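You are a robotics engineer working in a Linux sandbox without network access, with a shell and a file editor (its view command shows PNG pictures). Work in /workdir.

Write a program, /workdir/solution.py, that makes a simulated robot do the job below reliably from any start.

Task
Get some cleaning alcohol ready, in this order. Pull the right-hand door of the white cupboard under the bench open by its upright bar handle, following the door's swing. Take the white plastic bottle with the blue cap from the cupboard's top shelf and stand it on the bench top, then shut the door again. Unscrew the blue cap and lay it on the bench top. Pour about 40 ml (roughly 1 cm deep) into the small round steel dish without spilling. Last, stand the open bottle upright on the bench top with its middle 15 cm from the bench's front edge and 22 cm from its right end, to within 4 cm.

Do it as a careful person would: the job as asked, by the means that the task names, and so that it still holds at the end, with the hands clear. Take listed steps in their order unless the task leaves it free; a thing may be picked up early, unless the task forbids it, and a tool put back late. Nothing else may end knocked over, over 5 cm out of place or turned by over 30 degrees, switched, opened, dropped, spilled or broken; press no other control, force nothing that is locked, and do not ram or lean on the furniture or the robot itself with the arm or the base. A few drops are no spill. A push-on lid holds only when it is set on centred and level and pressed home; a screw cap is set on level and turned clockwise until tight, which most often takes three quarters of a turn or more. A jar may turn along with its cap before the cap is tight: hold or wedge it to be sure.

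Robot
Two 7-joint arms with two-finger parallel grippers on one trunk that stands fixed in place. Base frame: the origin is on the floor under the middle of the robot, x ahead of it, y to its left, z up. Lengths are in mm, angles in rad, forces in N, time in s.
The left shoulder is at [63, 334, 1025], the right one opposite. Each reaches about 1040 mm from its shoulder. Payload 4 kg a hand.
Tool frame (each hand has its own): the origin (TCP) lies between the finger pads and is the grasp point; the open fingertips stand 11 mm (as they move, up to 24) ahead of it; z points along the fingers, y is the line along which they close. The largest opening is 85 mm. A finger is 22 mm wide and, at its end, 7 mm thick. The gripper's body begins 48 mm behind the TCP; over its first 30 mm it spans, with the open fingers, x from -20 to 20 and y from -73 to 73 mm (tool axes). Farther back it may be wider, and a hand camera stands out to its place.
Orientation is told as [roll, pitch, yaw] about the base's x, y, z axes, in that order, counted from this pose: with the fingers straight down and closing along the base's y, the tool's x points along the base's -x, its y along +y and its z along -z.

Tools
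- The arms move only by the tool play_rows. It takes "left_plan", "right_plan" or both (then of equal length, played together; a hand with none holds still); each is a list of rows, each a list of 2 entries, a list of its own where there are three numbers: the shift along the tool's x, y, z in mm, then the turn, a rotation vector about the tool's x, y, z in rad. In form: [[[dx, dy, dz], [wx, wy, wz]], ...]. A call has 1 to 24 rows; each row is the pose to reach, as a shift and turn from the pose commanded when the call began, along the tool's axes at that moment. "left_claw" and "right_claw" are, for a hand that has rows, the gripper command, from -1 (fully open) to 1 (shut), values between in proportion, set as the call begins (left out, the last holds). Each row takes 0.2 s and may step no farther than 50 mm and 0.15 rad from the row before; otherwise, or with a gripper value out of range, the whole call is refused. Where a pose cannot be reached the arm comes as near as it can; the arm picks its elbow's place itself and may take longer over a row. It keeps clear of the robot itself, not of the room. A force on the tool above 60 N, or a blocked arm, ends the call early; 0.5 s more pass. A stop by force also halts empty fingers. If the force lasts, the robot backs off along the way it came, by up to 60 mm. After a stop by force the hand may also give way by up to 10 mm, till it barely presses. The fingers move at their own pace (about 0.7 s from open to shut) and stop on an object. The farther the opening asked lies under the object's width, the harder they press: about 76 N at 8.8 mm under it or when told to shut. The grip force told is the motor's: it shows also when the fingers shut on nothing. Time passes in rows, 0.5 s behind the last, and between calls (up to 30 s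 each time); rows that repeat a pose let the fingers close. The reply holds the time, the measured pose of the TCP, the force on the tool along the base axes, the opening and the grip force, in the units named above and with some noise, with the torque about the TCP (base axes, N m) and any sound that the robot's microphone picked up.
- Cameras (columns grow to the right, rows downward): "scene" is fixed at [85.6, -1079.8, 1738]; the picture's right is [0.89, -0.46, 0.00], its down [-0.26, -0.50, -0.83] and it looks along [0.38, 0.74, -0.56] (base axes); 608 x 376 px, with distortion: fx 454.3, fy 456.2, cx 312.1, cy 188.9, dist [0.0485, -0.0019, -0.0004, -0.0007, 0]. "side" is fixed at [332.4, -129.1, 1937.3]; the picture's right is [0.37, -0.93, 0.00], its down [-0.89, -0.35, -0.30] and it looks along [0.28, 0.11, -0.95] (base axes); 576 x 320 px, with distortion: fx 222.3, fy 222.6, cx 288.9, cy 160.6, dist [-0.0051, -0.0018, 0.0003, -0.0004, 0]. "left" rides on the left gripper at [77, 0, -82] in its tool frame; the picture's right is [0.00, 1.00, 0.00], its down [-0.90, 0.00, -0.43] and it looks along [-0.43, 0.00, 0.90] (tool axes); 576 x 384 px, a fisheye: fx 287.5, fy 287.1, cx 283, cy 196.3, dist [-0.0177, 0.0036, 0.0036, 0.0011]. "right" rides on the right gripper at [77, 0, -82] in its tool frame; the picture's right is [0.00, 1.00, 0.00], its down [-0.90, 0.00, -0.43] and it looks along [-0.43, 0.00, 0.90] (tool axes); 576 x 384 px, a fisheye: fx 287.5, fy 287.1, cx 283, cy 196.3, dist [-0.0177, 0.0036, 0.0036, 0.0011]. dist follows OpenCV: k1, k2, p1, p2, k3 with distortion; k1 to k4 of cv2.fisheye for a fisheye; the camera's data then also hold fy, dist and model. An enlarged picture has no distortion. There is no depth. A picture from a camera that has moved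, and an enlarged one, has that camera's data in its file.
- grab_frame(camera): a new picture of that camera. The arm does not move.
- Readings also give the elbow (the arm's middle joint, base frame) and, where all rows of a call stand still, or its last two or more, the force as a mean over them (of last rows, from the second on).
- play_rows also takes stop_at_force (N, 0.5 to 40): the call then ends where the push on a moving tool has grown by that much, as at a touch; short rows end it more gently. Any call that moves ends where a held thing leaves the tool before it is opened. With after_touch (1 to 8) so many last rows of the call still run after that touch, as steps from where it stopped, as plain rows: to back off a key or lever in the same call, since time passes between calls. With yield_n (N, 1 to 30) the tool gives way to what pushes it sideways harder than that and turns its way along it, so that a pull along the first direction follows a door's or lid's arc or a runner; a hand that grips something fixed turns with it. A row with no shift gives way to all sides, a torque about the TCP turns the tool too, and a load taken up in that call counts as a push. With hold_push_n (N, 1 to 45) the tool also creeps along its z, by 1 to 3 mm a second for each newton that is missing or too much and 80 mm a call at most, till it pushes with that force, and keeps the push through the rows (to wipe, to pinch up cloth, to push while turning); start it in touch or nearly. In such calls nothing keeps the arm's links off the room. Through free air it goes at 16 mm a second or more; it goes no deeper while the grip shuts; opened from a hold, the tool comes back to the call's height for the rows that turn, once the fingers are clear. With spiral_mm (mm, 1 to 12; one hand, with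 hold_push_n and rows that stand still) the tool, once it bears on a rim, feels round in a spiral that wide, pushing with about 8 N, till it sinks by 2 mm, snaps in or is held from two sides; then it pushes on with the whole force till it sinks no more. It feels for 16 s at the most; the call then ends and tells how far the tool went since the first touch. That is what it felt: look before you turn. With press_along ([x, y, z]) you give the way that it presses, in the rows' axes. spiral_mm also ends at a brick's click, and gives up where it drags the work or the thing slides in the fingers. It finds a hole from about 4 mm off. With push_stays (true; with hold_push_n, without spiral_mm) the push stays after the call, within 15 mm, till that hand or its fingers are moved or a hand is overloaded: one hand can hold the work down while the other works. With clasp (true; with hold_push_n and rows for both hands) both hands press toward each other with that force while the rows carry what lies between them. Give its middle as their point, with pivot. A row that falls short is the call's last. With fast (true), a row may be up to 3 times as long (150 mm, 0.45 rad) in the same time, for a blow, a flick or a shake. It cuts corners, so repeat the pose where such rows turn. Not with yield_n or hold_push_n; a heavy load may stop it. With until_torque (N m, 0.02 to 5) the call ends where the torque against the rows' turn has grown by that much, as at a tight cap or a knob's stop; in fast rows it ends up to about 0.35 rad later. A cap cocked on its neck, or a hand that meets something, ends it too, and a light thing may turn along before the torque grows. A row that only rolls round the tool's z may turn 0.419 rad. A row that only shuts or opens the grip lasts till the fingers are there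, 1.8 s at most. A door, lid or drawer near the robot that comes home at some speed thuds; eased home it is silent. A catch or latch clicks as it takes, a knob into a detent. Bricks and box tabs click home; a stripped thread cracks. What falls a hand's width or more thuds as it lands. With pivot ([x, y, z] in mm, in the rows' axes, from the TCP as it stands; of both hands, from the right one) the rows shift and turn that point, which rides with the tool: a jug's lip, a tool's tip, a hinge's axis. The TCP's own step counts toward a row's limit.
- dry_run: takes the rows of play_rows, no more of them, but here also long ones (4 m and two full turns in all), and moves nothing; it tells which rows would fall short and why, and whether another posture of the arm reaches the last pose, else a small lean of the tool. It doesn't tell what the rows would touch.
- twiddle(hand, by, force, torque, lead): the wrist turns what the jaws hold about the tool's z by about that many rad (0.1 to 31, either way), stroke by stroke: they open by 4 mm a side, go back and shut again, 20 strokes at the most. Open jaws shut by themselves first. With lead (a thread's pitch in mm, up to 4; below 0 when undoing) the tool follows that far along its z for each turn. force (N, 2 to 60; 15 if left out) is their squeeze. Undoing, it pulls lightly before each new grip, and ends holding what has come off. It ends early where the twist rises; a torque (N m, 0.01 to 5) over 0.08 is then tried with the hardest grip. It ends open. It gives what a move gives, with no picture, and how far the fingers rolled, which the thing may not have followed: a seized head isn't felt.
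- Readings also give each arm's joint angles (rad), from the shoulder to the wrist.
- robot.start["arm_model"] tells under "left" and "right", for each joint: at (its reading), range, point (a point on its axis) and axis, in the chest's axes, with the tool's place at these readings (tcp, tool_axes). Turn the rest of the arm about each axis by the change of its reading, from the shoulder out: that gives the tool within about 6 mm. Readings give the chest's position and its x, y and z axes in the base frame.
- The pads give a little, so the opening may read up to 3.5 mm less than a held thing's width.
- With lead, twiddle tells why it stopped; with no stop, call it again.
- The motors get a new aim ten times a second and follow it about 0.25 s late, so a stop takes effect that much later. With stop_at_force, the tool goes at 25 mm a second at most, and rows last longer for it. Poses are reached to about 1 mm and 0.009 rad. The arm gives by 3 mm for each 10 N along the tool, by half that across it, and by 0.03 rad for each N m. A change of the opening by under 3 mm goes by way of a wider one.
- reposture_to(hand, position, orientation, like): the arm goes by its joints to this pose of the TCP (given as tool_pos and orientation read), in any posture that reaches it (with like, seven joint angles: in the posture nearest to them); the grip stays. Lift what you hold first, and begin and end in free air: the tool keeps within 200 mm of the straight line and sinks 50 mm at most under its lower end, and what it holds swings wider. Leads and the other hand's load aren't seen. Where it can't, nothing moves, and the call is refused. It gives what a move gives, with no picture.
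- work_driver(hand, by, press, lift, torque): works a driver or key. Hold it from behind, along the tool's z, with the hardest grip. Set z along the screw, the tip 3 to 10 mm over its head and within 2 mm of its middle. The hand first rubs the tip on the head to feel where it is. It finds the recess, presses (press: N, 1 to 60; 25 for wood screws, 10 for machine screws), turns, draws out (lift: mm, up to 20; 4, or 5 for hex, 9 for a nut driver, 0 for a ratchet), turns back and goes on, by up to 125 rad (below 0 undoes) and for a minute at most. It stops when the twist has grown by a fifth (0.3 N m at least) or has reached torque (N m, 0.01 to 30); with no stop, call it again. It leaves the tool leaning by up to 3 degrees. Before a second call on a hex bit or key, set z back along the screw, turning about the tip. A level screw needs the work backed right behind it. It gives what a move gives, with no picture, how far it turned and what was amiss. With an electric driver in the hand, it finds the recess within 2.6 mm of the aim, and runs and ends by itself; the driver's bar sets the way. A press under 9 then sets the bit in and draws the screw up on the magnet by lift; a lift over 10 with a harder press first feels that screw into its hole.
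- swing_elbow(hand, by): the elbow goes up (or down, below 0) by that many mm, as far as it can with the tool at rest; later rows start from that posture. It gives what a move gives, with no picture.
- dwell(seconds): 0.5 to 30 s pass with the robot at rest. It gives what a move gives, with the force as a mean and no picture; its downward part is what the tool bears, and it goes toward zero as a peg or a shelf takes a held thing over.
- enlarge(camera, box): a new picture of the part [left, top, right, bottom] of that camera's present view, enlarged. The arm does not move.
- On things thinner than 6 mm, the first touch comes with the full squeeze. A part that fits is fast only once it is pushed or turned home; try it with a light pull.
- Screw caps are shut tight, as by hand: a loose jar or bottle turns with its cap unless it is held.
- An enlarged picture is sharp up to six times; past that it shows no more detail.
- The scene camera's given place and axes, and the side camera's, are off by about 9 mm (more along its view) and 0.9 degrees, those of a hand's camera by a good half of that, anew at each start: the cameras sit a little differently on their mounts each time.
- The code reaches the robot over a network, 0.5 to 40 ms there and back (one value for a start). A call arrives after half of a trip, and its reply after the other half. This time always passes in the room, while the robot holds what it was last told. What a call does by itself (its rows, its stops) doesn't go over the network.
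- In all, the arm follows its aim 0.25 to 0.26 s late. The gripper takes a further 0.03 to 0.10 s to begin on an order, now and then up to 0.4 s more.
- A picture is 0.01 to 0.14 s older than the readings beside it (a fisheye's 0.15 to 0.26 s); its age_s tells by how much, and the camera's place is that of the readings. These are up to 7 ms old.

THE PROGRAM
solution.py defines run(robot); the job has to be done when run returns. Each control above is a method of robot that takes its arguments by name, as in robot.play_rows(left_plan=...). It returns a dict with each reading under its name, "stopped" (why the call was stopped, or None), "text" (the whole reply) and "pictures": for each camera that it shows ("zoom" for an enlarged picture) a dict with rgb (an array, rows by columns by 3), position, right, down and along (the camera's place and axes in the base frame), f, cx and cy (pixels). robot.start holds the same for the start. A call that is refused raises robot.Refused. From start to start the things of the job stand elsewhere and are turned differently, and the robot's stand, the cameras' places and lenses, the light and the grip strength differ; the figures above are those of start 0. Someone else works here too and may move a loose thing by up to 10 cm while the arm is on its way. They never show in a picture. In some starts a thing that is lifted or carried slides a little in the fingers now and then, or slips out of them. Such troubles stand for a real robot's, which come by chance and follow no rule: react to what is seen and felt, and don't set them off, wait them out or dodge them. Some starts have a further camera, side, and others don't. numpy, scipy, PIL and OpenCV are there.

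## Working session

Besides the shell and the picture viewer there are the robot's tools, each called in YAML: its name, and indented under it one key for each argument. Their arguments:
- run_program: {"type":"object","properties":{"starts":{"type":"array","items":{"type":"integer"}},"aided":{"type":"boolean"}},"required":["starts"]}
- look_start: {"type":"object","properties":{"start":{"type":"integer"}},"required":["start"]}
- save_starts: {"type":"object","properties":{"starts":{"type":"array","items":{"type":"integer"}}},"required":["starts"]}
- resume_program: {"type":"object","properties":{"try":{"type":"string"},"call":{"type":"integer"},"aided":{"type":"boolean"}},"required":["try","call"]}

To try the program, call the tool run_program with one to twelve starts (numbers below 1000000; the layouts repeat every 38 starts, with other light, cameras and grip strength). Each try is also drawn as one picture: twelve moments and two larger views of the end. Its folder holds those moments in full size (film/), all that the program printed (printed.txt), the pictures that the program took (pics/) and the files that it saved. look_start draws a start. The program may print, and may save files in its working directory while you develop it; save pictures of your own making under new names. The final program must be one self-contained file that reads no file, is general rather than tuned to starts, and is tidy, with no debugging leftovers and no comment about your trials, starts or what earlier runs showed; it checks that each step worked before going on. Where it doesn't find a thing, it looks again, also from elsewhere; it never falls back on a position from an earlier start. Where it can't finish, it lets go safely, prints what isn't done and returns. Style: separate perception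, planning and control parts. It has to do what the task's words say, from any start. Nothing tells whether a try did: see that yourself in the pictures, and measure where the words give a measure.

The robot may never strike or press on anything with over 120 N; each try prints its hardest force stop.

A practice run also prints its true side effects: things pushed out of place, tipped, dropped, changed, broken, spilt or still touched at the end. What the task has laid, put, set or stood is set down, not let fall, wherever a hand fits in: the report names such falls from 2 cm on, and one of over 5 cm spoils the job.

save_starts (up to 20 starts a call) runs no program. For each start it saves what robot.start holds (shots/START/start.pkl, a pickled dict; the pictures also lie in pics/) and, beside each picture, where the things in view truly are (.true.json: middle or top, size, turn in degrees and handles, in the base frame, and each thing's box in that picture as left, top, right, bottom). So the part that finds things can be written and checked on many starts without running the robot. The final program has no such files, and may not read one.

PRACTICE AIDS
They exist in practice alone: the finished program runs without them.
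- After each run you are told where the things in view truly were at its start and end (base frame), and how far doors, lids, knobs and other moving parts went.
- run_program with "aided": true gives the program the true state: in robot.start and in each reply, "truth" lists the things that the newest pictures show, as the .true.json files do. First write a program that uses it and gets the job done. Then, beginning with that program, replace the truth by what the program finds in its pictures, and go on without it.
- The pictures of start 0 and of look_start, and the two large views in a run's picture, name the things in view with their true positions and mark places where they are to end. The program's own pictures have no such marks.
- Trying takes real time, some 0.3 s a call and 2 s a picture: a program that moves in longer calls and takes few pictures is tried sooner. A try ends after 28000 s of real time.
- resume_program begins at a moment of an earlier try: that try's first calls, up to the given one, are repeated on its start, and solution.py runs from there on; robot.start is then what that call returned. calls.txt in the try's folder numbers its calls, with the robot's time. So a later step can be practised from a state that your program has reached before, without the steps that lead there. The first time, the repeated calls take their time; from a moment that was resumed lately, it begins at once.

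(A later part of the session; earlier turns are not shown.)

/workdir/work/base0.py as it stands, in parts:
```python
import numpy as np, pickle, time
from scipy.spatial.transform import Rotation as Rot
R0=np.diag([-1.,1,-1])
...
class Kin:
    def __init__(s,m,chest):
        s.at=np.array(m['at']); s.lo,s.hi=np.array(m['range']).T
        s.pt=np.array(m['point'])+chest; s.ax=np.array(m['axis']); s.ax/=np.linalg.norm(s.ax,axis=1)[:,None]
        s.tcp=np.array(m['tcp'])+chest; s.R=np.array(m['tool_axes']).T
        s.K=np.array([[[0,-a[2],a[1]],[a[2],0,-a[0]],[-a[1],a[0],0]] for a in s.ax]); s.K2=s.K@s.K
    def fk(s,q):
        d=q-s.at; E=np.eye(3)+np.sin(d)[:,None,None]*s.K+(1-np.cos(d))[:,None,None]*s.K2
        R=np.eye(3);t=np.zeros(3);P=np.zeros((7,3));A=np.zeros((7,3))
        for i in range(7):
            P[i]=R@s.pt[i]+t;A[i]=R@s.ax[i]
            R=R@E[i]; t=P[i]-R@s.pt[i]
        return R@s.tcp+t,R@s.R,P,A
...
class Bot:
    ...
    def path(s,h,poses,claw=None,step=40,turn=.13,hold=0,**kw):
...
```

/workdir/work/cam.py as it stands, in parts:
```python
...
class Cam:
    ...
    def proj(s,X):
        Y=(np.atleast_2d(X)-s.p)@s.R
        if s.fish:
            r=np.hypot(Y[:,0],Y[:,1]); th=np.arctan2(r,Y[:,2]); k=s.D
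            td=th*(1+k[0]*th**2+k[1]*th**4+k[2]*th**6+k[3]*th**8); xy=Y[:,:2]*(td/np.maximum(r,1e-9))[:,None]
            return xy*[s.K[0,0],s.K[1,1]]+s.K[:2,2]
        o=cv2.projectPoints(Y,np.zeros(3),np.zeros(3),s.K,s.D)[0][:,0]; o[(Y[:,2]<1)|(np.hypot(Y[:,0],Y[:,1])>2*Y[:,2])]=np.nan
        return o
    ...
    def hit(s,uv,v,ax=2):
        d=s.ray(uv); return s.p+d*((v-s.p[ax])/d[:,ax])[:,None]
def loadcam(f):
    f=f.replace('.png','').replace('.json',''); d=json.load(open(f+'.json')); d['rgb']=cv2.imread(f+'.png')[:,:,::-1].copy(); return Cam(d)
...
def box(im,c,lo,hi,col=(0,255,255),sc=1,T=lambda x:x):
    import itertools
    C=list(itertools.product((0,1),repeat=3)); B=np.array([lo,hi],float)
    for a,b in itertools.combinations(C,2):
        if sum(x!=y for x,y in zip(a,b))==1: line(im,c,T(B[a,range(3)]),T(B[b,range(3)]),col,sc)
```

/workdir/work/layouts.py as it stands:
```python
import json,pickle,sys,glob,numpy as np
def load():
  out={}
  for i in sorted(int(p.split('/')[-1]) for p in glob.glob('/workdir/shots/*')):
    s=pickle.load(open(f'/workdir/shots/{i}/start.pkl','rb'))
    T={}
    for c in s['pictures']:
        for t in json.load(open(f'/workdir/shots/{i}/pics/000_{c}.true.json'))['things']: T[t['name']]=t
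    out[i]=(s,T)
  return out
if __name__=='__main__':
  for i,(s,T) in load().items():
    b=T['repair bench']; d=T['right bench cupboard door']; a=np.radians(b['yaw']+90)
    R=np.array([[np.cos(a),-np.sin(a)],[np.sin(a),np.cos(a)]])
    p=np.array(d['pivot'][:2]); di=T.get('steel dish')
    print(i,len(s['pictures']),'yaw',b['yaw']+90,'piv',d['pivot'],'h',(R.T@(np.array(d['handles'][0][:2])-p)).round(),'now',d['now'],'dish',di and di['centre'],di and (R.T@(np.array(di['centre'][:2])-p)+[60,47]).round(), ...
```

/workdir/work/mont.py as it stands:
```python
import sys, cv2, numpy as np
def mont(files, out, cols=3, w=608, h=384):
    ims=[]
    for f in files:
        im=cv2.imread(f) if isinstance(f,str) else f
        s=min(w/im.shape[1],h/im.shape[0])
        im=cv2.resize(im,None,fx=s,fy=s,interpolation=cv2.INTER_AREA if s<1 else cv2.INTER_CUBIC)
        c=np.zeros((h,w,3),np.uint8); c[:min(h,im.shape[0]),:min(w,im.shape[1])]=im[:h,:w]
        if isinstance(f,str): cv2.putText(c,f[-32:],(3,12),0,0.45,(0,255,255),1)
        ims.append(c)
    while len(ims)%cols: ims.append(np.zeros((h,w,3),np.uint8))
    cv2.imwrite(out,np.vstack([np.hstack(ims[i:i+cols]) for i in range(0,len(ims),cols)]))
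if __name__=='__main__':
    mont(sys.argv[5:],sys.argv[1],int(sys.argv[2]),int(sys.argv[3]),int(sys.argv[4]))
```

View /workdir/work/m.png

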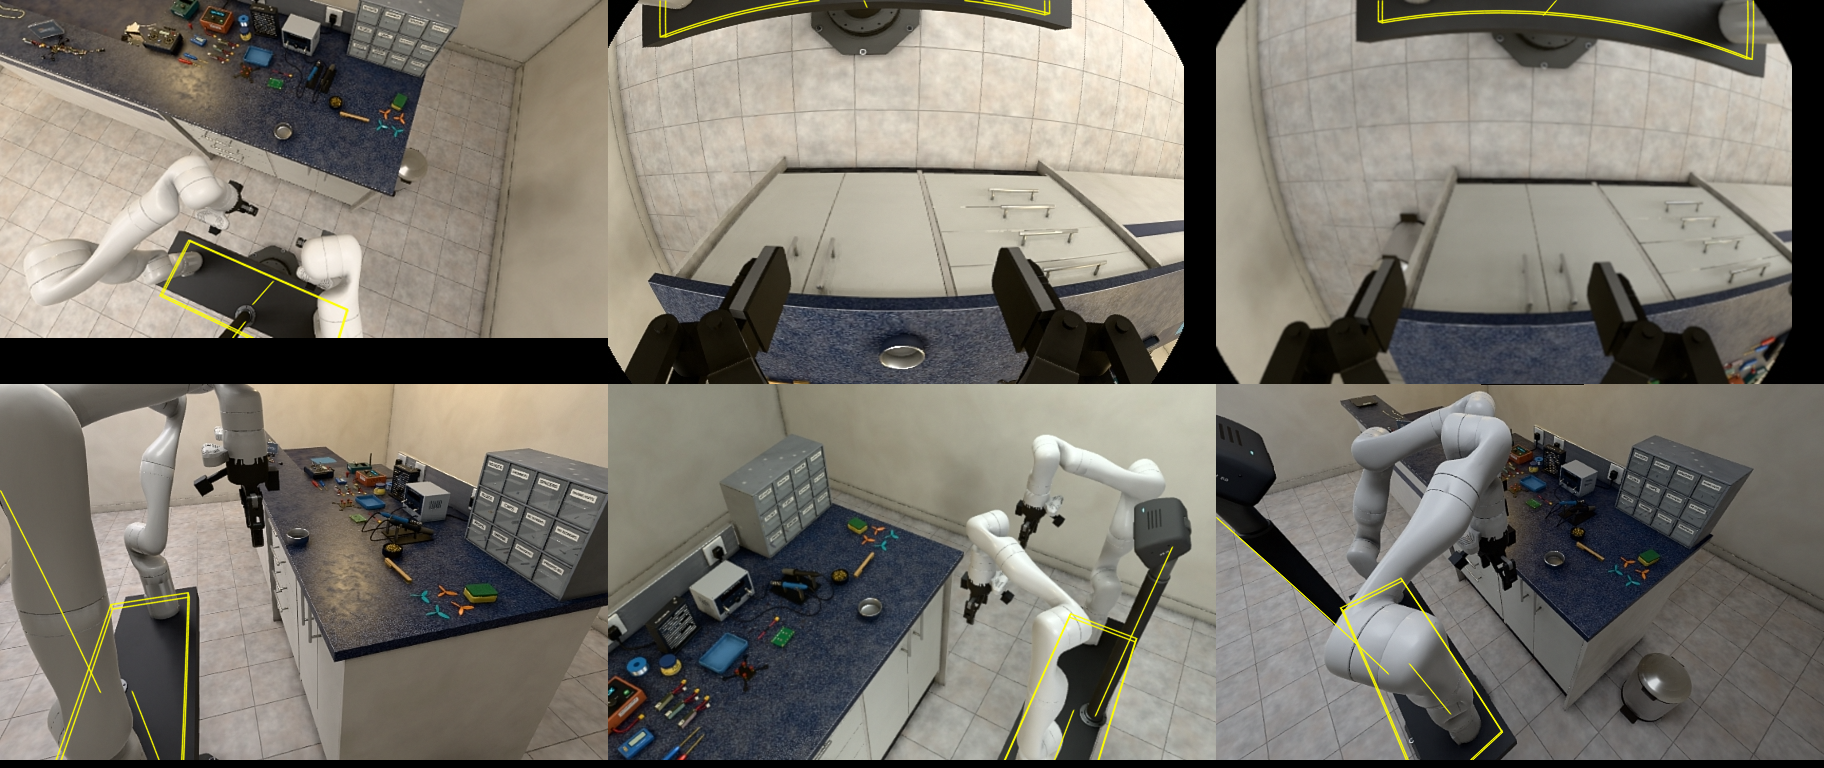

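```bash
cd /workdir && cat > /tmp/t.py <<'E'
import sys; sys.path.insert(0,'/workdir/work')
from base0 import *
from cam import *
from mont import mont
c=loadcam('shots/0/pics/000_left'); print(c.hit([[35,46],[463,28]],740))
c=loadcam('shots/0/pics/000_right'); print(c.hit([[141,41],[547,76]],740))
SP=[(0,0,-100,45),(0,0,-140,45),(0,50,-62,25),(0,-50,-62,25),(0,48,0,13),(0,-48,0,13),(0,56,-28,16),(0,-56,-28,16),(80,0,-92,30),(55,25,-160,28),(55,-25,-160,28),(-50,0,-105,25)]
ims=[]
for i,bx in((1,(400,0,608,190)),(6,(350,0,520,160)),(4,(150,60,330,240)),(5,(330,20,608,330)),(3,(0,0,320,376)),(9,(0,0,320,376))):
    s=pickle.load(open(f'shots/{i}/start.pkl','rb'))
    c=loadcam(f'shots/{i}/pics/000_scene'); sc=3; im=cv2.resize(c.rgb[:,:,::-1],None,fx=sc,fy=sc,interpolation=cv2.INTER_CUBIC)
    S=[]
    for h in('left','right'):
        K=Kin(s['arm_model'][h],np.array(s['chest position'])); p,R,P,A=K.fk(K.at)
        S+=[(p+R@x[:3],x[3]) for x in SP]
        S+=[(P[1],72),(P[3],70),(P[5],60),((P[1]+P[3])/2,48),((P[5]+P[3])/2,42),((P[5]+P[6])/2,42)]
    for X,r in S:
        u=c.proj(X)[0]
        if np.isfinite(u).all(): cv2.circle(im,tuple(((u+.5)*sc).astype(int)),int(sc*r*c.K[0,0]/((X-c.p)@c.R[:,2])),(0,255,0),1)
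    box(im,c,[-130,-70,1500],[10,70,1620],sc=sc); box(im,c,[-110,-440,720],[170,440,740],sc=sc)
    ims.append(im[bx[1]*sc:bx[3]*sc,bx[0]*sc:bx[2]*sc])
mont(ims,'work/m.png',3,500,480)
E
python3 /tmp/t.py
```

```text
[[ 147.26842977 -471.91628075  740.        ]
 [ 159.82057986  464.22129406  740.        ]]
[[ 172.66115375 -455.71000478  740.        ]
 [ 171.82755192  463.20669285  740.        ]]
```

View /workdir/work/m.png

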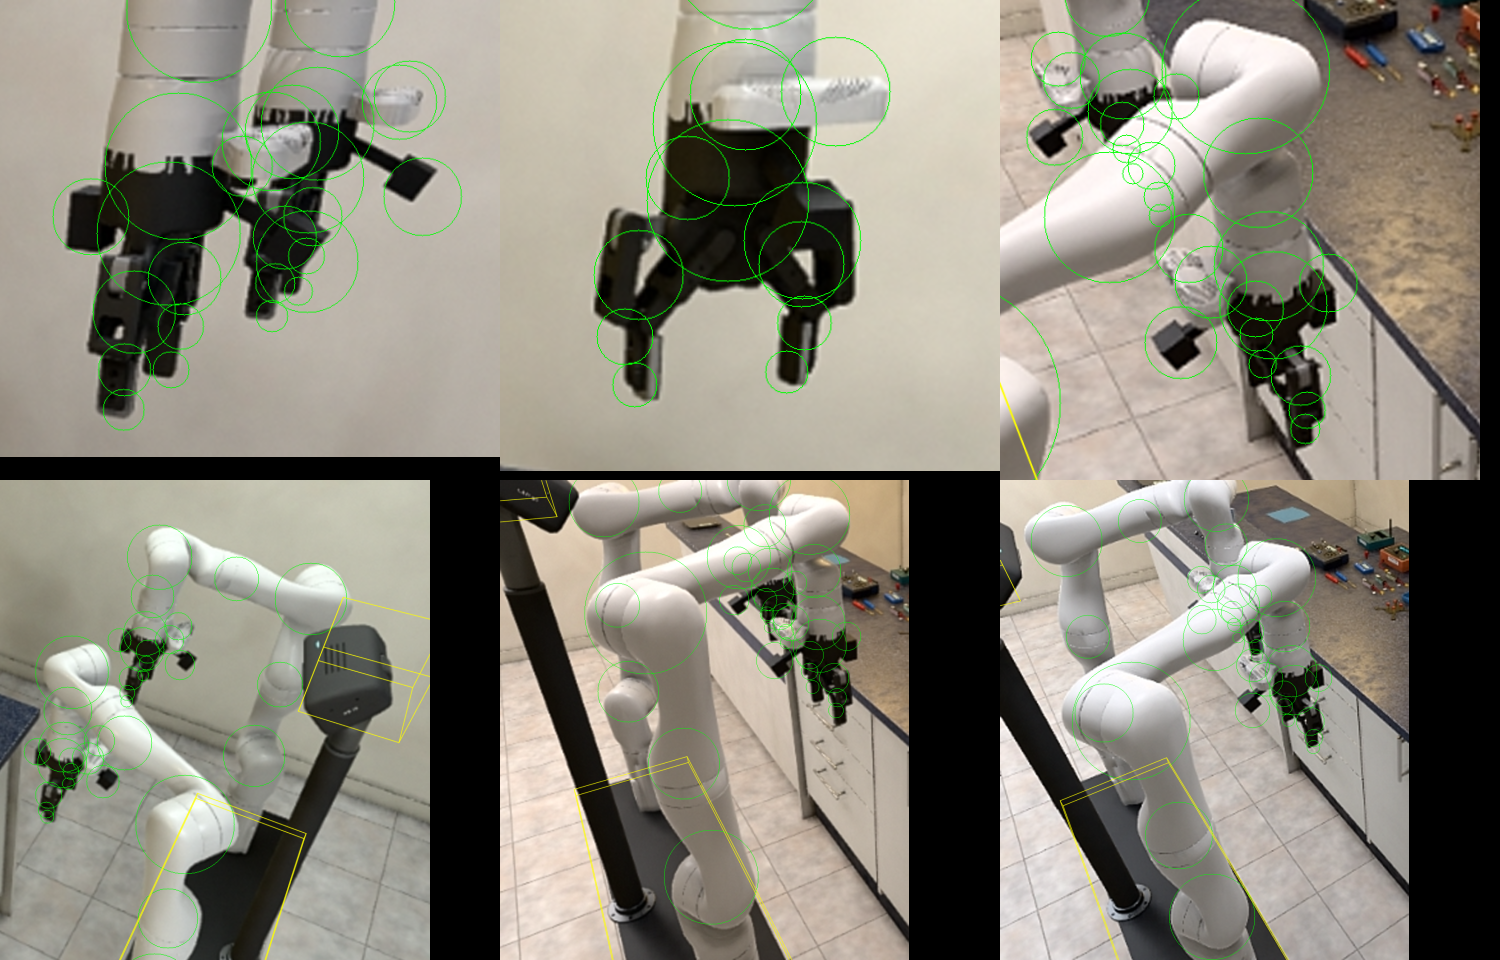

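```bash
cd /workdir && mkdir -p work/src && cat > work/src/10_geometry.py <<'E'
"""Fetch the cleaning alcohol from the cupboard, uncap it and pour some into the steel dish.

Parts: geometry, the workplace's dimensions, perception, planning, control, and the job's steps.
Lengths are in mm, angles in rad, forces in N. Poses are 4 x 4 matrices in the base frame.
"""
import warnings
from dataclasses import dataclass, replace
from itertools import product

import cv2
import numpy as np
from scipy import ndimage, optimize
from scipy.spatial.transform import Rotation

# ======================================================================================
# Geometry
# ======================================================================================

DEG = np.pi / 180
UP = np.array([0.0, 0.0, 1.0])
FINGERS_DOWN = np.diag([-1.0, 1.0, -1.0])
HANDS = ("left", "right")


class Failure(Exception):
    """A step that cannot be completed."""


def other(hand):
    return "left" if hand == "right" else "right"


def norm(vectors):
    return np.linalg.norm(vectors, axis=-1)


def unit(vectors):
    return vectors / norm(vectors)[..., None]


def shift(x=0.0, y=0.0, z=0.0):
    pose = np.eye(4)
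    pose[:3, 3] = x, y, z
    return pose


def turn(x=0.0, y=0.0, z=0.0):
    """The pose that turns by the rotation vector (x, y, z)."""
    pose = np.eye(4)
    pose[:3, :3] = cv2.Rodrigues(np.array([x, y, z], float))[0]
    return pose


def invert(pose):
    return np.linalg.inv(pose)


def apply(pose, points):
    return np.asarray(points, float) @ pose[:3, :3].T + pose[:3, 3]


def rotation_vector(matrices):
    return Rotation.from_matrix(matrices[..., :3, :3]).as_rotvec()


def gap(first, second):
    """Distance and angle between poses."""
    angle = norm(rotation_vector(first[..., :3, :3].swapaxes(-1, -2) @ second[..., :3, :3]))
    return norm(first[..., :3, 3] - second[..., :3, 3]), angle


def between(first, second, step, angle_step):
    """Evenly spaced poses after `first` up to `second`; both may be stacks of poses."""
    distance, angle = gap(first, second)
    count = max(1, int(np.ceil(max(np.max(distance) / step, np.max(angle) / angle_step))))
    swing = rotation_vector(first[..., :3, :3].swapaxes(-1, -2) @ second[..., :3, :3])
    poses = []
    for share in np.arange(1, count + 1) / count:
        pose = first + share * (second - first)
        pose[..., :3, :3] = first[..., :3, :3] @ Rotation.from_rotvec(share * swing).as_matrix()
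        poses.append(pose)
    return poses


def pointing(position, heading, dip, roll=0.0):
    """Tool pose with the fingers along `heading`, `dip` below level, and the camera on top."""
    level = np.array([[0, 0, 1, 0], [0, -1, 0, 0], [1, 0, 0, 0], [0, 0, 0, 1.0]])
    return shift(*position) @ turn(z=heading) @ turn(y=dip) @ level @ turn(z=roll)


def pose_from_reading(position, orientation):
    pose = shift(*position)
    pose[:3, :3] = Rotation.from_euler("xyz", orientation).as_matrix() @ FINGERS_DOWN
    return pose


def orientation_of(pose):
    with warnings.catch_warnings():
        warnings.simplefilter("ignore")  # level fingers are a harmless gimbal lock
        return Rotation.from_matrix(pose[:3, :3] @ FINGERS_DOWN).as_euler("xyz")


def spaced(start, end, step):
    """Values after `start` up to `end`, at most `step` apart."""
    count = max(1, int(np.ceil(np.max(np.abs(np.subtract(end, start))) / step)))
    return np.linspace(start, end, count + 1)[1:]


E
cat > work/src/40_planning.py <<'E'
# ======================================================================================
# Planning: arms, obstacles, postures and routes
# ======================================================================================

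class ArmModel:
    """Kinematics and a sphere hull of one arm. Joint angles come as stacks, one row a posture."""

    def __init__(self, model, chest):
        self.reference = np.array(model["at"])
        self.low, self.high = np.array(model["range"]).T
        self.points = apply(chest, model["point"])
        self.axes = unit(np.array(model["axis"])) @ chest[:3, :3].T
        tool = shift(*model["tcp"])
        tool[:3, :3] = np.array(model["tool_axes"]).T
        self.tool = chest @ tool
        self.skew = np.array([np.cross(np.eye(3), axis) for axis in self.axes])
        self.shoulder = self.points[1]

    def forward(self, joints):
        """Tool poses, and a point on and the direction of each joint's axis."""
        change = (joints - self.reference)[:, :, None, None]
        turns = np.eye(3) + np.sin(change) * self.skew + (1 - np.cos(change)) * (self.skew @ self.skew)
        points, axes = np.empty((2, len(joints), 7, 3))
        rotation, offset = np.eye(3), np.zeros(3)
        for i in range(7):
            points[:, i] = rotation @ self.points[i] + offset
            axes[:, i] = rotation @ self.axes[i]
            rotation = rotation @ turns[:, i]
            offset = points[:, i] - rotation @ self.points[i]
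        motion = np.tile(np.eye(4), (len(joints), 1, 1))
        motion[:, :3, :3], motion[:, :3, 3] = rotation, offset
        return motion @ self.tool, points, axes

    def solve(self, joints, targets, rounds):
        """Move to the targets by least joint motion, as the arm itself does in rows.

        Returns the joints, whether each target was reached, and the distance from a singularity.
        """
        for remaining in range(rounds, -1, -1):
            tool, points, axes = self.forward(joints)
            twist = np.cross(tool[:, :3, :3], targets[:, :3, :3], axis=1).sum(2) / 2
            facing = np.sum(tool[:, :3, :3] * targets[:, :3, :3], axis=(1, 2)) > 1
            twist[~facing] /= norm(twist[~facing])[:, None] + 1e-9
            error = np.hstack([(targets[:, :3, 3] - tool[:, :3, 3]) / 300, twist])
            jacobian = np.dstack([np.cross(axes, tool[:, None, :3, 3] - points) / 300, axes])
            square = jacobian.swapaxes(1, 2) @ jacobian
            if remaining:
                step = (jacobian @ np.linalg.solve(square + 1e-3 * np.eye(6), error[..., None]))[..., 0]
                joints = joints + step / np.maximum(1, np.abs(step).max(1) / 0.6)[:, None]
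        return joints, norm(error) < 0.01, np.sqrt(np.abs(np.linalg.eigvalsh(square)[:, 0]))

    def joint_room(self, joints):
        return np.minimum(joints - self.low, self.high - joints).min(1)

    def hull(self, joints, opening, load=None):
        """Centres and radii of spheres round the arm (generously), the hand and a held bottle."""
        tool, points, _ = self.forward(joints)
        links = [(1, 3, 0.25, 70), (1, 3, 0.45, 65), (1, 3, 0.65, 65), (1, 3, 0.82, 72), (1, 3, 1, 88),
                 (3, 5, 0.25, 68), (3, 5, 0.5, 58), (3, 5, 0.75, 62), (3, 5, 1, 76),
                 (5, 6, 0.35, 58), (5, 6, 0.7, 52)]
        arm = np.stack([points[:, a] + share * (points[:, b] - points[:, a]) for a, b, share, _ in links], 1)
        hand = [(0, 0, -95, 43), (0, 0, -140, 45), (80, 0, -92, 28), (-48, 0, -105, 26)]
        for side in (-1, 1):
            hand += [(55, 25 * side, -160, 30), (0, side * (opening / 2 + 3), 6, 13),
                     (0, side * (opening / 2 + 9), -22, 16), (0, side * (opening / 4 + 29), -60, 26)]
        if load is not None:
            hand += [(*apply(load, (0, 0, height)), BOTTLE_RADIUS) for height in (26, 60, 94, 128)]
        hand = np.array(hand)
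        carried = hand[:, :3] @ tool[:, :3, :3].swapaxes(1, 2) + tool[:, None, :3, 3]
        return np.hstack([arm, carried]), np.r_[[link[3] for link in links], hand[:, 3]]


@dataclass
class Box:
    """An obstacle: two opposite corners in some frame."""
    frame: np.ndarray
    low: tuple
    high: tuple

    def distance(self, points):
        local = (points - self.frame[:3, 3]) @ self.frame[:3, :3]
        outside = np.maximum(np.maximum(self.low - local, local - self.high), 0)
        return np.sqrt(np.einsum("...i,...i", outside, outside))


ROBOT_STAND = [Box(np.eye(4), (-115, -465, 700), (172, 465, 745)),  # plate
               Box(np.eye(4), (-115, -120, 0), (130, 120, 700)),  # column
               Box(np.eye(4), (-105, -35, 745), (-35, 35, 1400)),  # mast
               Box(np.eye(4), (-140, -85, 1370), (40, 85, 1580))]  # head


@dataclass
class Stop:
    """A tool pose on a stroke, with the state of things on the straight way to it."""
    pose: np.ndarray
    opening: float = 85.0
    load: np.ndarray = None  # the held bottle's foot in the tool frame
    door: float = None  # the door's angle where it differs from the present one
    ignore: tuple = ()  # obstacles that are meant to be touched


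@dataclass
class Stroke:
    """One way of doing a step: a hand and the straight moves that it makes."""
    hand: str
    stops: list
    cost: float = 0.0
    details: object = None
    joints: np.ndarray = None  # the posture to begin in, once chosen
    margin: float = 0.0  # 1 is ample room to obstacles, joint limits and singularities; 0 is none


class Planner:
    """Chooses among strokes, and finds routes through free air between postures."""

    def __init__(self, arms, room):
        self.arms, self.room = arms, room
        self.random = np.random.default_rng(0)

    def clearance(self, hand, joints, stop):
        """Least distance of each posture from the room, the stand and the other arm."""
        model, second = self.arms[hand].model, self.arms[other(hand)]
        centres, radii = model.hull(joints, stop.opening, stop.load)
        boxes = [box for name, box in self.room.boxes(stop.door) if name not in stop.ignore]
        free = np.min([box.distance(centres) for box in boxes + ROBOT_STAND], axis=0) - radii
        for arm, first in ((model, 6), (second.model, 0)):
            base = Box(shift(*arm.shoulder), (0, 0, -300), (0, 0, 0))
            free[:, first:] = np.minimum(free, base.distance(centres) - radii - 75)[:, first:]
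        if "other arm" not in stop.ignore:
            others, sizes = second.model.hull(second.joints[None], second.width, second.load)
            apart = distance_matrix(centres.reshape(-1, 3), others[0]) - sizes
            free = np.minimum(free, apart.min(1).reshape(free.shape) - radii - 10)
        return free.min(1)

    def margin(self, hand, joints, stop, agility):
        room = self.arms[hand].model.joint_room(joints)
        return np.minimum.reduce([self.clearance(hand, joints, stop) / 20, (room - 0.04) / 0.3,
                                  (agility - 0.04) / 0.1, np.ones(len(joints))])

    def postures(self, hand, targets, tries):
        """Postures that reach the targets, found from random seeds, and the target of each."""
        model = self.arms[hand].model
        index = np.repeat(np.arange(len(targets)), tries)
        seeds = self.random.uniform(model.low, model.high, (len(index), 7))
        seeds[::3] = self.arms[hand].joints + self.random.normal(0, 0.4, seeds[::3].shape)
        joints, reached, _ = model.solve(seeds, targets[index], 25)
        return ((joints + np.pi) % (2 * np.pi) - np.pi)[reached], index[reached]

    def follow(self, strokes, joints, index):
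        """Play like-shaped strokes through from the given postures; gives each one's least margin."""
        hand = strokes[0].hand
        model = self.arms[hand].model
        margins, joints = np.ones(len(joints)), joints.copy()
        before = np.array([stroke.stops[0].pose for stroke in strokes])
        for number, stop in enumerate(strokes[0].stops):
            after = np.array([stroke.stops[number].pose for stroke in strokes])
            for poses in between(before, after, 35, 0.15):
                live = np.flatnonzero(margins > 0)
                if not len(live):
                    return margins
                joints[live], reached, agility = model.solve(joints[live], poses[index[live]], 3)
                margins[live] = np.minimum(margins[live], reached * self.margin(hand, joints[live], stop, agility))
            before = after
        return margins

    def rank(self, strokes, tries=48):
        """The feasible pairs of stroke and starting posture, the best first."""
        ranked = []
        for hand in HANDS:
            own = [stroke for stroke in strokes if stroke.hand == hand]
            if own:
                joints, index = self.postures(hand, np.array([stroke.stops[0].pose for stroke in own]), tries)
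                for posture, number, margin in zip(joints, index, self.follow(own, joints, index)):
                    if margin > 0:
                        merit = margin - own[number].cost - 0.03 * norm(posture - self.arms[hand].joints)
                        ranked.append((merit, replace(own[number], joints=posture, margin=margin)))
        return [stroke for _, stroke in sorted(ranked, key=lambda pair: -pair[0])]

    def route(self, hand, goal, stop):
        """Postures that lead from the present one to `goal` by clear straight lines in joint space."""
        model, start = self.arms[hand].model, self.arms[hand].joints
        ends = np.array([start, goal])
        room_at_ends = self.clearance(hand, ends, stop)

        def is_clear(joints):
            apart = np.abs(joints[:, None] - ends).max(2)
            wanted = np.minimum((room_at_ends - 3 + 40 * apart).min(1), 30)
            return self.clearance(hand, joints, stop) > wanted

        def grow(tree, towards):
            nearest = min(tree, key=lambda branch: norm(branch[-1] - towards))
            steps = spaced(nearest[-1], towards, 0.04)
            clear = int(np.cumprod(is_clear(steps)).sum())
            if clear:
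                tree.append(nearest + [steps[clear - 1 if clear == len(steps) else clear // 2]])
            return clear == len(steps)

        forth, back = [[start]], [[goal]]
        for attempt in range(300):
            first, second = (forth, back) if attempt % 2 else (back, forth)
            if grow(second, first[-1][-1]):
                break
            near = start + self.random.random() * (goal - start) + self.random.normal(0, 0.4 + attempt / 150, 7)
            grow(second, np.clip(near, model.low + 0.15, model.high - 0.15))
        else:
            return None
        corners = forth[-1] + back[-1][-2::-1]
        rest = np.vstack([spaced(a, b, 0.2) for a, b in zip(corners, corners[1:])])
        route = [start]
        while len(rest):
            last = next((i for i in range(len(rest) - 1, 0, -1) if is_clear(spaced(route[-1], rest[i], 0.04)).all()), 0)
            route.append(rest[last])
            rest = rest[last + 1:]
        return route


E
sed -i 's/^from scipy.spatial.transform import Rotation/from scipy.spatial.distance import cdist as distance_matrix\nfrom scipy.spatial.transform import Rotation/' work/src/10_geometry.py
cat > work/src/20_workplace.py <<'E'
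# ======================================================================================
# The workplace. The bench frame lies on the floor under the bench top's front right
# corner: x runs to the back of the bench, y along its front edge to the left, z up.
# ======================================================================================

BENCH_TOP, BENCH_UNDERSIDE = 940.0, 908.0
HINGE = (60.0, 47.0, 0.0)
DOOR_WIDTH = 297.0
HANDLE = (-38.0, 252.0, 782.0)  # middle of the bar, from the hinge
SHELF_TOP = 537.0
BOTTLE_RADIUS = 26.0


class Room:
    """What is known of the workplace just now."""

    def __init__(self, bench):
        self.bench = bench
        self.door = 0.0
        self.things = {}

    def door_frame(self, angle):
        return self.bench @ shift(*HINGE) @ turn(z=angle)

    def boxes(self, door=None):
        leaf = self.door_frame(self.door if door is None else door)
        return [("top", Box(self.bench, (0, 0, BENCH_UNDERSIDE), (800, 3000, BENCH_TOP))),
                ("tools", Box(self.bench, (290, 0, BENCH_TOP), (800, 3000, 1040))),
                ("back", Box(self.bench, (450, 0, BENCH_TOP), (800, 3000, 1300))),
                ("side", Box(self.bench, (40, 0, 0), (800, 66, BENCH_UNDERSIDE))),
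                ("fronts", Box(self.bench, (60, 345, 0), (800, 3000, BENCH_UNDERSIDE))),
                ("fronts", Box(self.bench, (15, 384, 0), (60, 3000, 860))),
                ("shelf", Box(self.bench, (78, 0, 0), (800, 700, SHELF_TOP))),
                ("wall", Box(self.bench, (-2000, -900, 0), (800, -600, 2500))),
                ("door", Box(leaf, (0, 0, 140), (18, DOOR_WIDTH, 906))),
                ("handle", Box(leaf, (-44, 246, 705), (0, 258, 860)))] + list(self.things.items())


E
cat > work/fake.py <<'E'
import sys,glob,time; sys.path.insert(0,'/workdir/work')
for f in sorted(glob.glob('/workdir/work/src/*.py')): exec(compile(open(f).read(),f,'exec'))
import layouts
L=layouts.load()
class FA:
    def __init__(s,st,h):
        ch=shift(*st['chest position']); s.model=ArmModel(st['arm_model'][h],ch); s.joints=np.array(st[h+'_joint angles']); s.width=85; s.load=None
def true_bench(T):
    d=T['right bench cupboard door']; a=(T['repair bench']['yaw']+90)*DEG
    return shift(*d['pivot'][:2],0)@turn(z=a)@shift(-60,-47,0)
def stands():
    seen={}
    for i,(s,T) in L.items():
        B=true_bench(T); k=(round(B[0,3]/10),round(B[1,3]/10),round(B[1,0],1))
        seen.setdefault(k,i)
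    return [seen[k] for k in sorted(seen)]
def setup(i):
    s,T=L[i]; room=Room(true_bench(T)); arms={h:FA(s,h) for h in HANDS}; return room,arms,Planner(arms,room)
E
cat > /tmp/t.py <<'E'
exec(open('/workdir/work/fake.py').read())
from cam import *
c=loadcam('shots/0/pics/000_right'); print('wall',c.hit([[52,110],[80,220]],0))
c=loadcam('shots/0/pics/000_side'); print('wall',c.hit([[484,75],[462,260]],0))
for i in stands():
    room,arms,P=setup(i); t=time.time(); S=[]
    for hand,dip,roll,a0,a1 in product(['right'],(10,25,40),(0,np.pi),(-25,0,25),(-45,-20,10)):
        def at(a): return room.door_frame(a*DEG)@pointing(HANDLE,(a0+(a1-a0)*a/100)*DEG,dip*DEG,roll)
        ig=('handle','other arm')
        st=[Stop(at(0)@shift(z=-110),40,ignore=ig),Stop(at(0),40,ignore=ig)]+[Stop(at(a),12,door=a*DEG,ignore=ig) for a in np.linspace(0,100,15)[1:]]+[Stop(at(100)@shift(z=-60),35,door=100*DEG,ignore=ig)]
        S.append(Stroke(hand,st,details=(dip,round(roll),a0,a1)))
    R=P.rank(S); seen={}
    for r in R: seen.setdefault(r.details,round(float(r.margin),2))
    print(i,room.bench[:2,3].round(),len(R),list(seen.items())[:5],R and R[0].joints.round(1),round(time.time()-t,1))
E
python3 /tmp/t.py
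```

```text
wall [[  319.43302267 -1477.16057805     0.        ]
 [ 1019.65161405 -1460.40511704     0.        ]]
wall [[ 2534.98648299 -1465.55595207     0.        ]
 [  637.05973234 -1507.09207934     0.        ]]
8 [ 500. -421.] 0 [] [] 0.3
27 [ 500. -320.] 0 [] [] 0.3
2 [ 500. -221.] 0 [] [] 0.4
12 [ 550. -371.] 0 [] [] 0.4
10 [ 550. -271.] 0 [] [] 0.4
26 [ 600. -420.] 12 [((40, 3, 25, 10), 0.08), ((10, 3, 25, -20), 0.02), ((40, 3, 25, -20), 0.07), ((10, 0, 25, -20), 0.02)] [ 0.5  0.6  0.3  2.4 -2.8  0.8 -0.3] 0.4
3 [ 600. -371.] 9 [((40, 3, 25, 10), 0.08), ((10, 3, 25, -20), 0.02), ((10, 0, 25, -20), 0.02)] [ 0.8  0.7  0.5  2.4 -2.8  0.8 -0.5] 0.5
5 [ 600. -321.] 24 [((40, 3, 25, 10), 0.08), ((10, 3, 25, 10), 0.02), ((10, 3, 25, -20), 0.02), ((10, 0, 25, 10), 0.02), ((10, 0, 25, -20), 0.02)] [ 2.9 -1.6  1.5  2.3  2.4  1.6  1.6] 0.6
0 [ 650. -420.] 42 [((40, 3, 0, 10), 0.18), ((40, 3, 25, 10), 0.07), ((40, 3, 25, -20), 0.08), ((25, 3, 25, -20), 0.04), ((25, 0, 0, 10), 0.05)] [-0.2  1.3 -1.4  2.1 -0.9 -1.6 -2.1] 0.8
7 [ 650. -371.] 43 [((25, 0, 0, 10), 0.14), ((40, 3, 0, 10), 0.18), ((40, 3, 25, 10), 0.05), ((40, 3, 25, -20), 0.08), ((10, 3, 25, -20), 0.02)] [ 0.4  1.1 -0.6  2.2 -0.8 -1.5  0.4] 0.7
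37 [686. 233.] 65 [((40, 3, 0, -20), 0.07), ((40, 3, 25, -20), 0.08), ((25, 3, 25, -20), 0.04), ((25, 0, 0, -20), 0.03), ((25, 3, 0, -20), 0.0)] [1.5 1.  0.5 1.3 0.3 0.1 2.3] 0.8
1 [ 700. -371.] 77 [((40, 3, 0, 10), 0.1), ((40, 3, 25, 10), 0.08), ((40, 3, 25, -20), 0.08), ((40, 3, 0, -20), 0.07), ((25, 0, 0, 10), 0.09)] [ 1.2  0.9  0.8  1.9 -0.1 -0.2  2.4] 0.9
6 [722. 197.] 53 [((40, 3, -25, -20), 0.04), ((40, 3, 0, -20), 0.05), ((40, 3, 25, -20), 0.04)] [1.5 1.2 0.5 0.9 0.5 0.7 1.8] 0.9
```

```bash
cd /workdir && sed -i 's/(-2000, -900, 0), (800, -600, 2500)/(-2000, -1500, 0), (800, -1000, 2500)/' work/src/20_workplace.py && sed -i 's/np.linspace(0,100,15)/np.linspace(0,100,21)/; s/(10,25,40),(0,np.pi),(-25,0,25),(-45,-20,10)/(10,25,40,50),(0,np.pi),(-35,-15,15,35),(-45,-20,10)/; /loadcam/d' /tmp/t.py && python3 /tmp/t.py
```

```text
8 [ 500. -421.] 0 [] [] 0.6
27 [ 500. -320.] 0 [] [] 0.6
2 [ 500. -221.] 3 [((10, 3, 35, 10), 0.13), ((10, 0, 35, 10), 0.12)] [ 0.   2.  -1.   2.4 -2.6  2.   1.5] 0.6
12 [ 550. -371.] 1 [((40, 3, 35, 10), 0.07)] [ 0.2  0.6 -0.2  2.5 -2.9  0.8  0.1] 0.6
10 [ 550. -271.] 12 [((10, 0, 35, 10), 0.25), ((10, 3, 35, 10), 0.22), ((40, 3, 35, 10), 0.13), ((10, 0, 35, -20), 0.02)] [-0.4  2.1 -1.   2.4  0.5 -1.6  1.6] 0.7
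26 [ 600. -420.] 54 [((10, 3, 35, -20), 0.34), ((10, 0, 35, -20), 0.32), ((10, 0, 35, -45), 0.31), ((40, 3, 15, 10), 0.26), ((40, 3, 35, 10), 0.13)] [-0.8  1.7 -0.8  2.4 -2.4  1.1  1.2] 0.7
3 [ 600. -371.] 61 [((10, 3, 35, -20), 0.34), ((10, 0, 35, -20), 0.33), ((40, 3, 15, 10), 0.24), ((40, 3, 35, 10), 0.13), ((25, 3, 35, -20), 0.12)] [-0.7  1.8 -0.9  2.4 -2.5  1.2  1.3] 0.7
5 [ 600. -321.] 37 [((10, 3, 35, -20), 0.35), ((10, 3, 35, 10), 0.35), ((10, 0, 35, 10), 0.35), ((10, 0, 35, -20), 0.27), ((25, 3, 35, 10), 0.26)] [-0.2  1.5 -0.5  2.4 -2.6  1.7  0.8] 0.7
0 [ 650. -420.] 131 [((10, 0, 15, -20), 0.45), ((40, 3, 15, -20), 0.39), ((25, 3, 35, -20), 0.37), ((10, 0, 35, -45), 0.35), ((10, 3, 35, -20), 0.35)] [-0.4  1.9 -1.   2.4  0.4 -1.8  1.3] 0.8
7 [ 650. -371.] 120 [((25, 3, 35, -20), 0.37), ((10, 3, 35, -20), 0.35), ((10, 0, 35, -20), 0.35), ((40, 3, 15, -20), 0.33), ((10, 0, 35, -45), 0.35)] [ 0.1  0.9 -0.1  2.3 -2.7  1.2  0.1] 0.8
37 [686. 233.] 264 [((25, 3, 15, -45), 0.69), ((10, 0, 15, -45), 0.67), ((40, 3, -15, -45), 0.39), ((40, 3, -15, -20), 0.39), ((40, 3, 15, -45), 0.39)] [ 1.4  1.1  0.6  1.6  0.2 -0.6  2.5] 0.8
1 [ 700. -371.] 185 [((10, 0, 15, -20), 0.67), ((10, 0, 15, -45), 0.53), ((40, 3, 15, 10), 0.38), ((40, 3, 15, -20), 0.39), ((25, 3, 35, -20), 0.37)] [-0.3  1.8 -1.   2.2  0.3 -1.7  1.2] 1.0
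6 [722. 197.] 221 [((25, 3, 15, -45), 0.69), ((10, 0, 15, -45), 0.67), ((25, 3, -15, -45), 0.69), ((10, 0, -15, -45), 0.51), ((40, 3, -15, -45), 0.39)] [ 1.2  1.1  0.4  1.6  0.2 -0.7  2.7] 0.9
```

```bash
cd /workdir && cat > /tmp/t.py <<'E'
exec(open('/workdir/work/fake.py').read())
rng=np.random.default_rng(0)
END=95
for i in stands():
    room,arms,P=setup(i); t=time.time()
    ig=('handle','other arm')
    def mk(roll,x):
        def at(a): return room.door_frame(a*DEG)@pointing(HANDLE,np.interp(a,[0,30,60,END],x[:4])*DEG,np.interp(a,[0,30,60,END],x[4:])*DEG,roll)@shift(z=-4)
        st=[Stop(at(0)@shift(z=-50),40,ignore=ig),Stop(at(0),40,ignore=ig)]+[Stop(at(a),12,door=a*DEG,ignore=ig) for a in np.linspace(0,END,25)[1:]]+[Stop(at(END)@shift(z=-50),35,door=END*DEG,ignore=ig)]
        return Stroke('right',st,details=x)
    for roll in (0,np.pi):
        X=rng.uniform([-30]*4+[0,20,30,30],[45]*4+[50,70,70,70],(120,8))
        best=None
        for it in range(3):
            R=P.rank([mk(roll,x) for x in X],24)
            if not R: break
            R.sort(key=lambda r:-r.margin); best=R[0]
            X=np.array([r.details for r in R[:12]]); X=np.vstack([X[:3],X[rng.integers(len(X),size=80)]+rng.normal(0,7,(80,8))])
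        print(i,room.bench[:2,3].round(),round(roll),best and (best.details.round().tolist(),round(float(best.margin),2),best.joints.round(1).tolist()),round(time.time()-t,1))
E
python3 /tmp/t.py
```

```text
8 [ 500. -421.] 0 None 0.4
8 [ 500. -421.] 3 None 0.7
27 [ 500. -320.] 0 None 0.4
27 [ 500. -320.] 3 ([-17.0, 36.0, 44.0, -1.0, 36.0, 65.0, 56.0, 37.0], 0.37, [0.6, 1.2, -0.9, 1.9, -1.3, -1.7, -2.7]) 1.8
2 [ 500. -221.] 0 None 0.5
2 [ 500. -221.] 3 ([35.0, 42.0, 43.0, 11.0, 32.0, 36.0, 48.0, 57.0], 0.46, [0.2, 1.2, -0.9, 2.3, -0.4, -1.3, -2.4]) 2.3
12 [ 550. -371.] 0 None 0.5
12 [ 550. -371.] 3 ([40.0, 43.0, 23.0, 28.0, 7.0, 22.0, 26.0, 23.0], 0.43, [-0.8, 1.9, -0.9, 2.3, -2.5, 1.0, 1.4]) 2.4
10 [ 550. -271.] 0 None 0.7
10 [ 550. -271.] 3 ([29.0, 31.0, 30.0, 23.0, 21.0, 62.0, 63.0, 44.0], 0.53, [0.2, 1.3, -0.7, 2.3, -0.1, -1.6, -2.5]) 3.3
26 [ 600. -420.] 0 ([21.0, 27.0, 33.0, -9.0, 11.0, 41.0, 28.0, 44.0], 0.54, [-0.6, 1.9, -1.0, 2.3, 0.5, -1.5, 1.4]) 2.1
26 [ 600. -420.] 3 ([-7.0, 35.0, 12.0, -4.0, 28.0, 57.0, 40.0, 40.0], 0.54, [0.4, 1.1, -0.6, 2.2, -0.9, -1.5, -2.8]) 5.1
3 [ 600. -371.] 0 ([28.0, 31.0, 25.0, -14.0, 18.0, 24.0, 42.0, 42.0], 0.51, [-0.2, 1.4, -0.7, 2.3, 0.2, -1.5, 0.8]) 2.1
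3 [ 600. -371.] 3 ([9.0, 28.0, 21.0, 10.0, 36.0, 53.0, 49.0, 23.0], 0.56, [0.0, 1.1, -0.9, 2.2, -0.7, -1.3, -2.4]) 5.4
5 [ 600. -321.] 0 ([23.0, 31.0, 24.0, 28.0, 17.0, 32.0, 25.0, 32.0], 0.71, [-0.2, 1.8, -1.1, 2.2, 0.1, -1.7, 1.3]) 2.3
5 [ 600. -321.] 3 ([12.0, 18.0, 23.0, 40.0, 27.0, 63.0, 41.0, 44.0], 0.63, [0.5, 1.1, -0.4, 2.2, -0.6, -1.3, -2.8]) 5.4
0 [ 650. -420.] 0 ([20.0, 21.0, 28.0, -15.0, -8.0, 38.0, 31.0, 41.0], 0.58, [-0.4, 1.9, -0.7, 2.0, 0.9, -1.7, 1.0]) 2.4
0 [ 650. -420.] 3 ([-9.0, 7.0, 8.0, -3.0, 34.0, 55.0, 62.0, 44.0], 0.65, [0.2, 1.1, -0.8, 2.0, -0.9, -1.4, -2.5]) 6.2
7 [ 650. -371.] 0 ([0.0, 7.0, 19.0, -15.0, 16.0, 44.0, 43.0, 38.0], 0.66, [0.6, 1.2, -0.2, 2.0, -0.7, -1.5, 0.1]) 2.3
7 [ 650. -371.] 3 ([-0.0, -5.0, 3.0, 13.0, 26.0, 64.0, 47.0, 61.0], 0.67, [0.1, 1.4, -1.0, 2.0, -0.6, -1.7, -2.3]) 6.0
37 [686. 233.] 0 None 0.9
37 [686. 233.] 3 ([5.0, 7.0, -1.0, -22.0, 24.0, 24.0, 41.0, 33.0], 1.0, [1.5, 1.3, 0.6, 1.3, -0.2, -0.4, 2.7]) 4.0
1 [ 700. -371.] 0 ([2.0, 10.0, 15.0, -16.0, 15.0, 38.0, 38.0, 34.0], 1.0, [0.6, 1.2, -0.1, 1.9, -0.6, -1.3, 0.1]) 2.2
1 [ 700. -371.] 3 ([-1.0, 4.0, 7.0, 1.0, 22.0, 59.0, 56.0, 55.0], 0.7, [-0.1, 1.7, -1.3, 1.9, -0.2, -1.8, -1.9]) 6.0
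6 [722. 197.] 0 ([-19.0, 1.0, 0.0, -24.0, 18.0, 36.0, 41.0, 42.0], 0.72, [1.1, 1.4, -0.5, 1.1, -0.9, -1.1, 0.9]) 2.3
6 [722. 197.] 3 ([-3.0, 1.0, 2.0, -9.0, 31.0, 30.0, 42.0, 65.0], 0.69, [1.5, 1.2, 0.6, 1.3, -0.3, -0.1, 2.7]) 5.8
```

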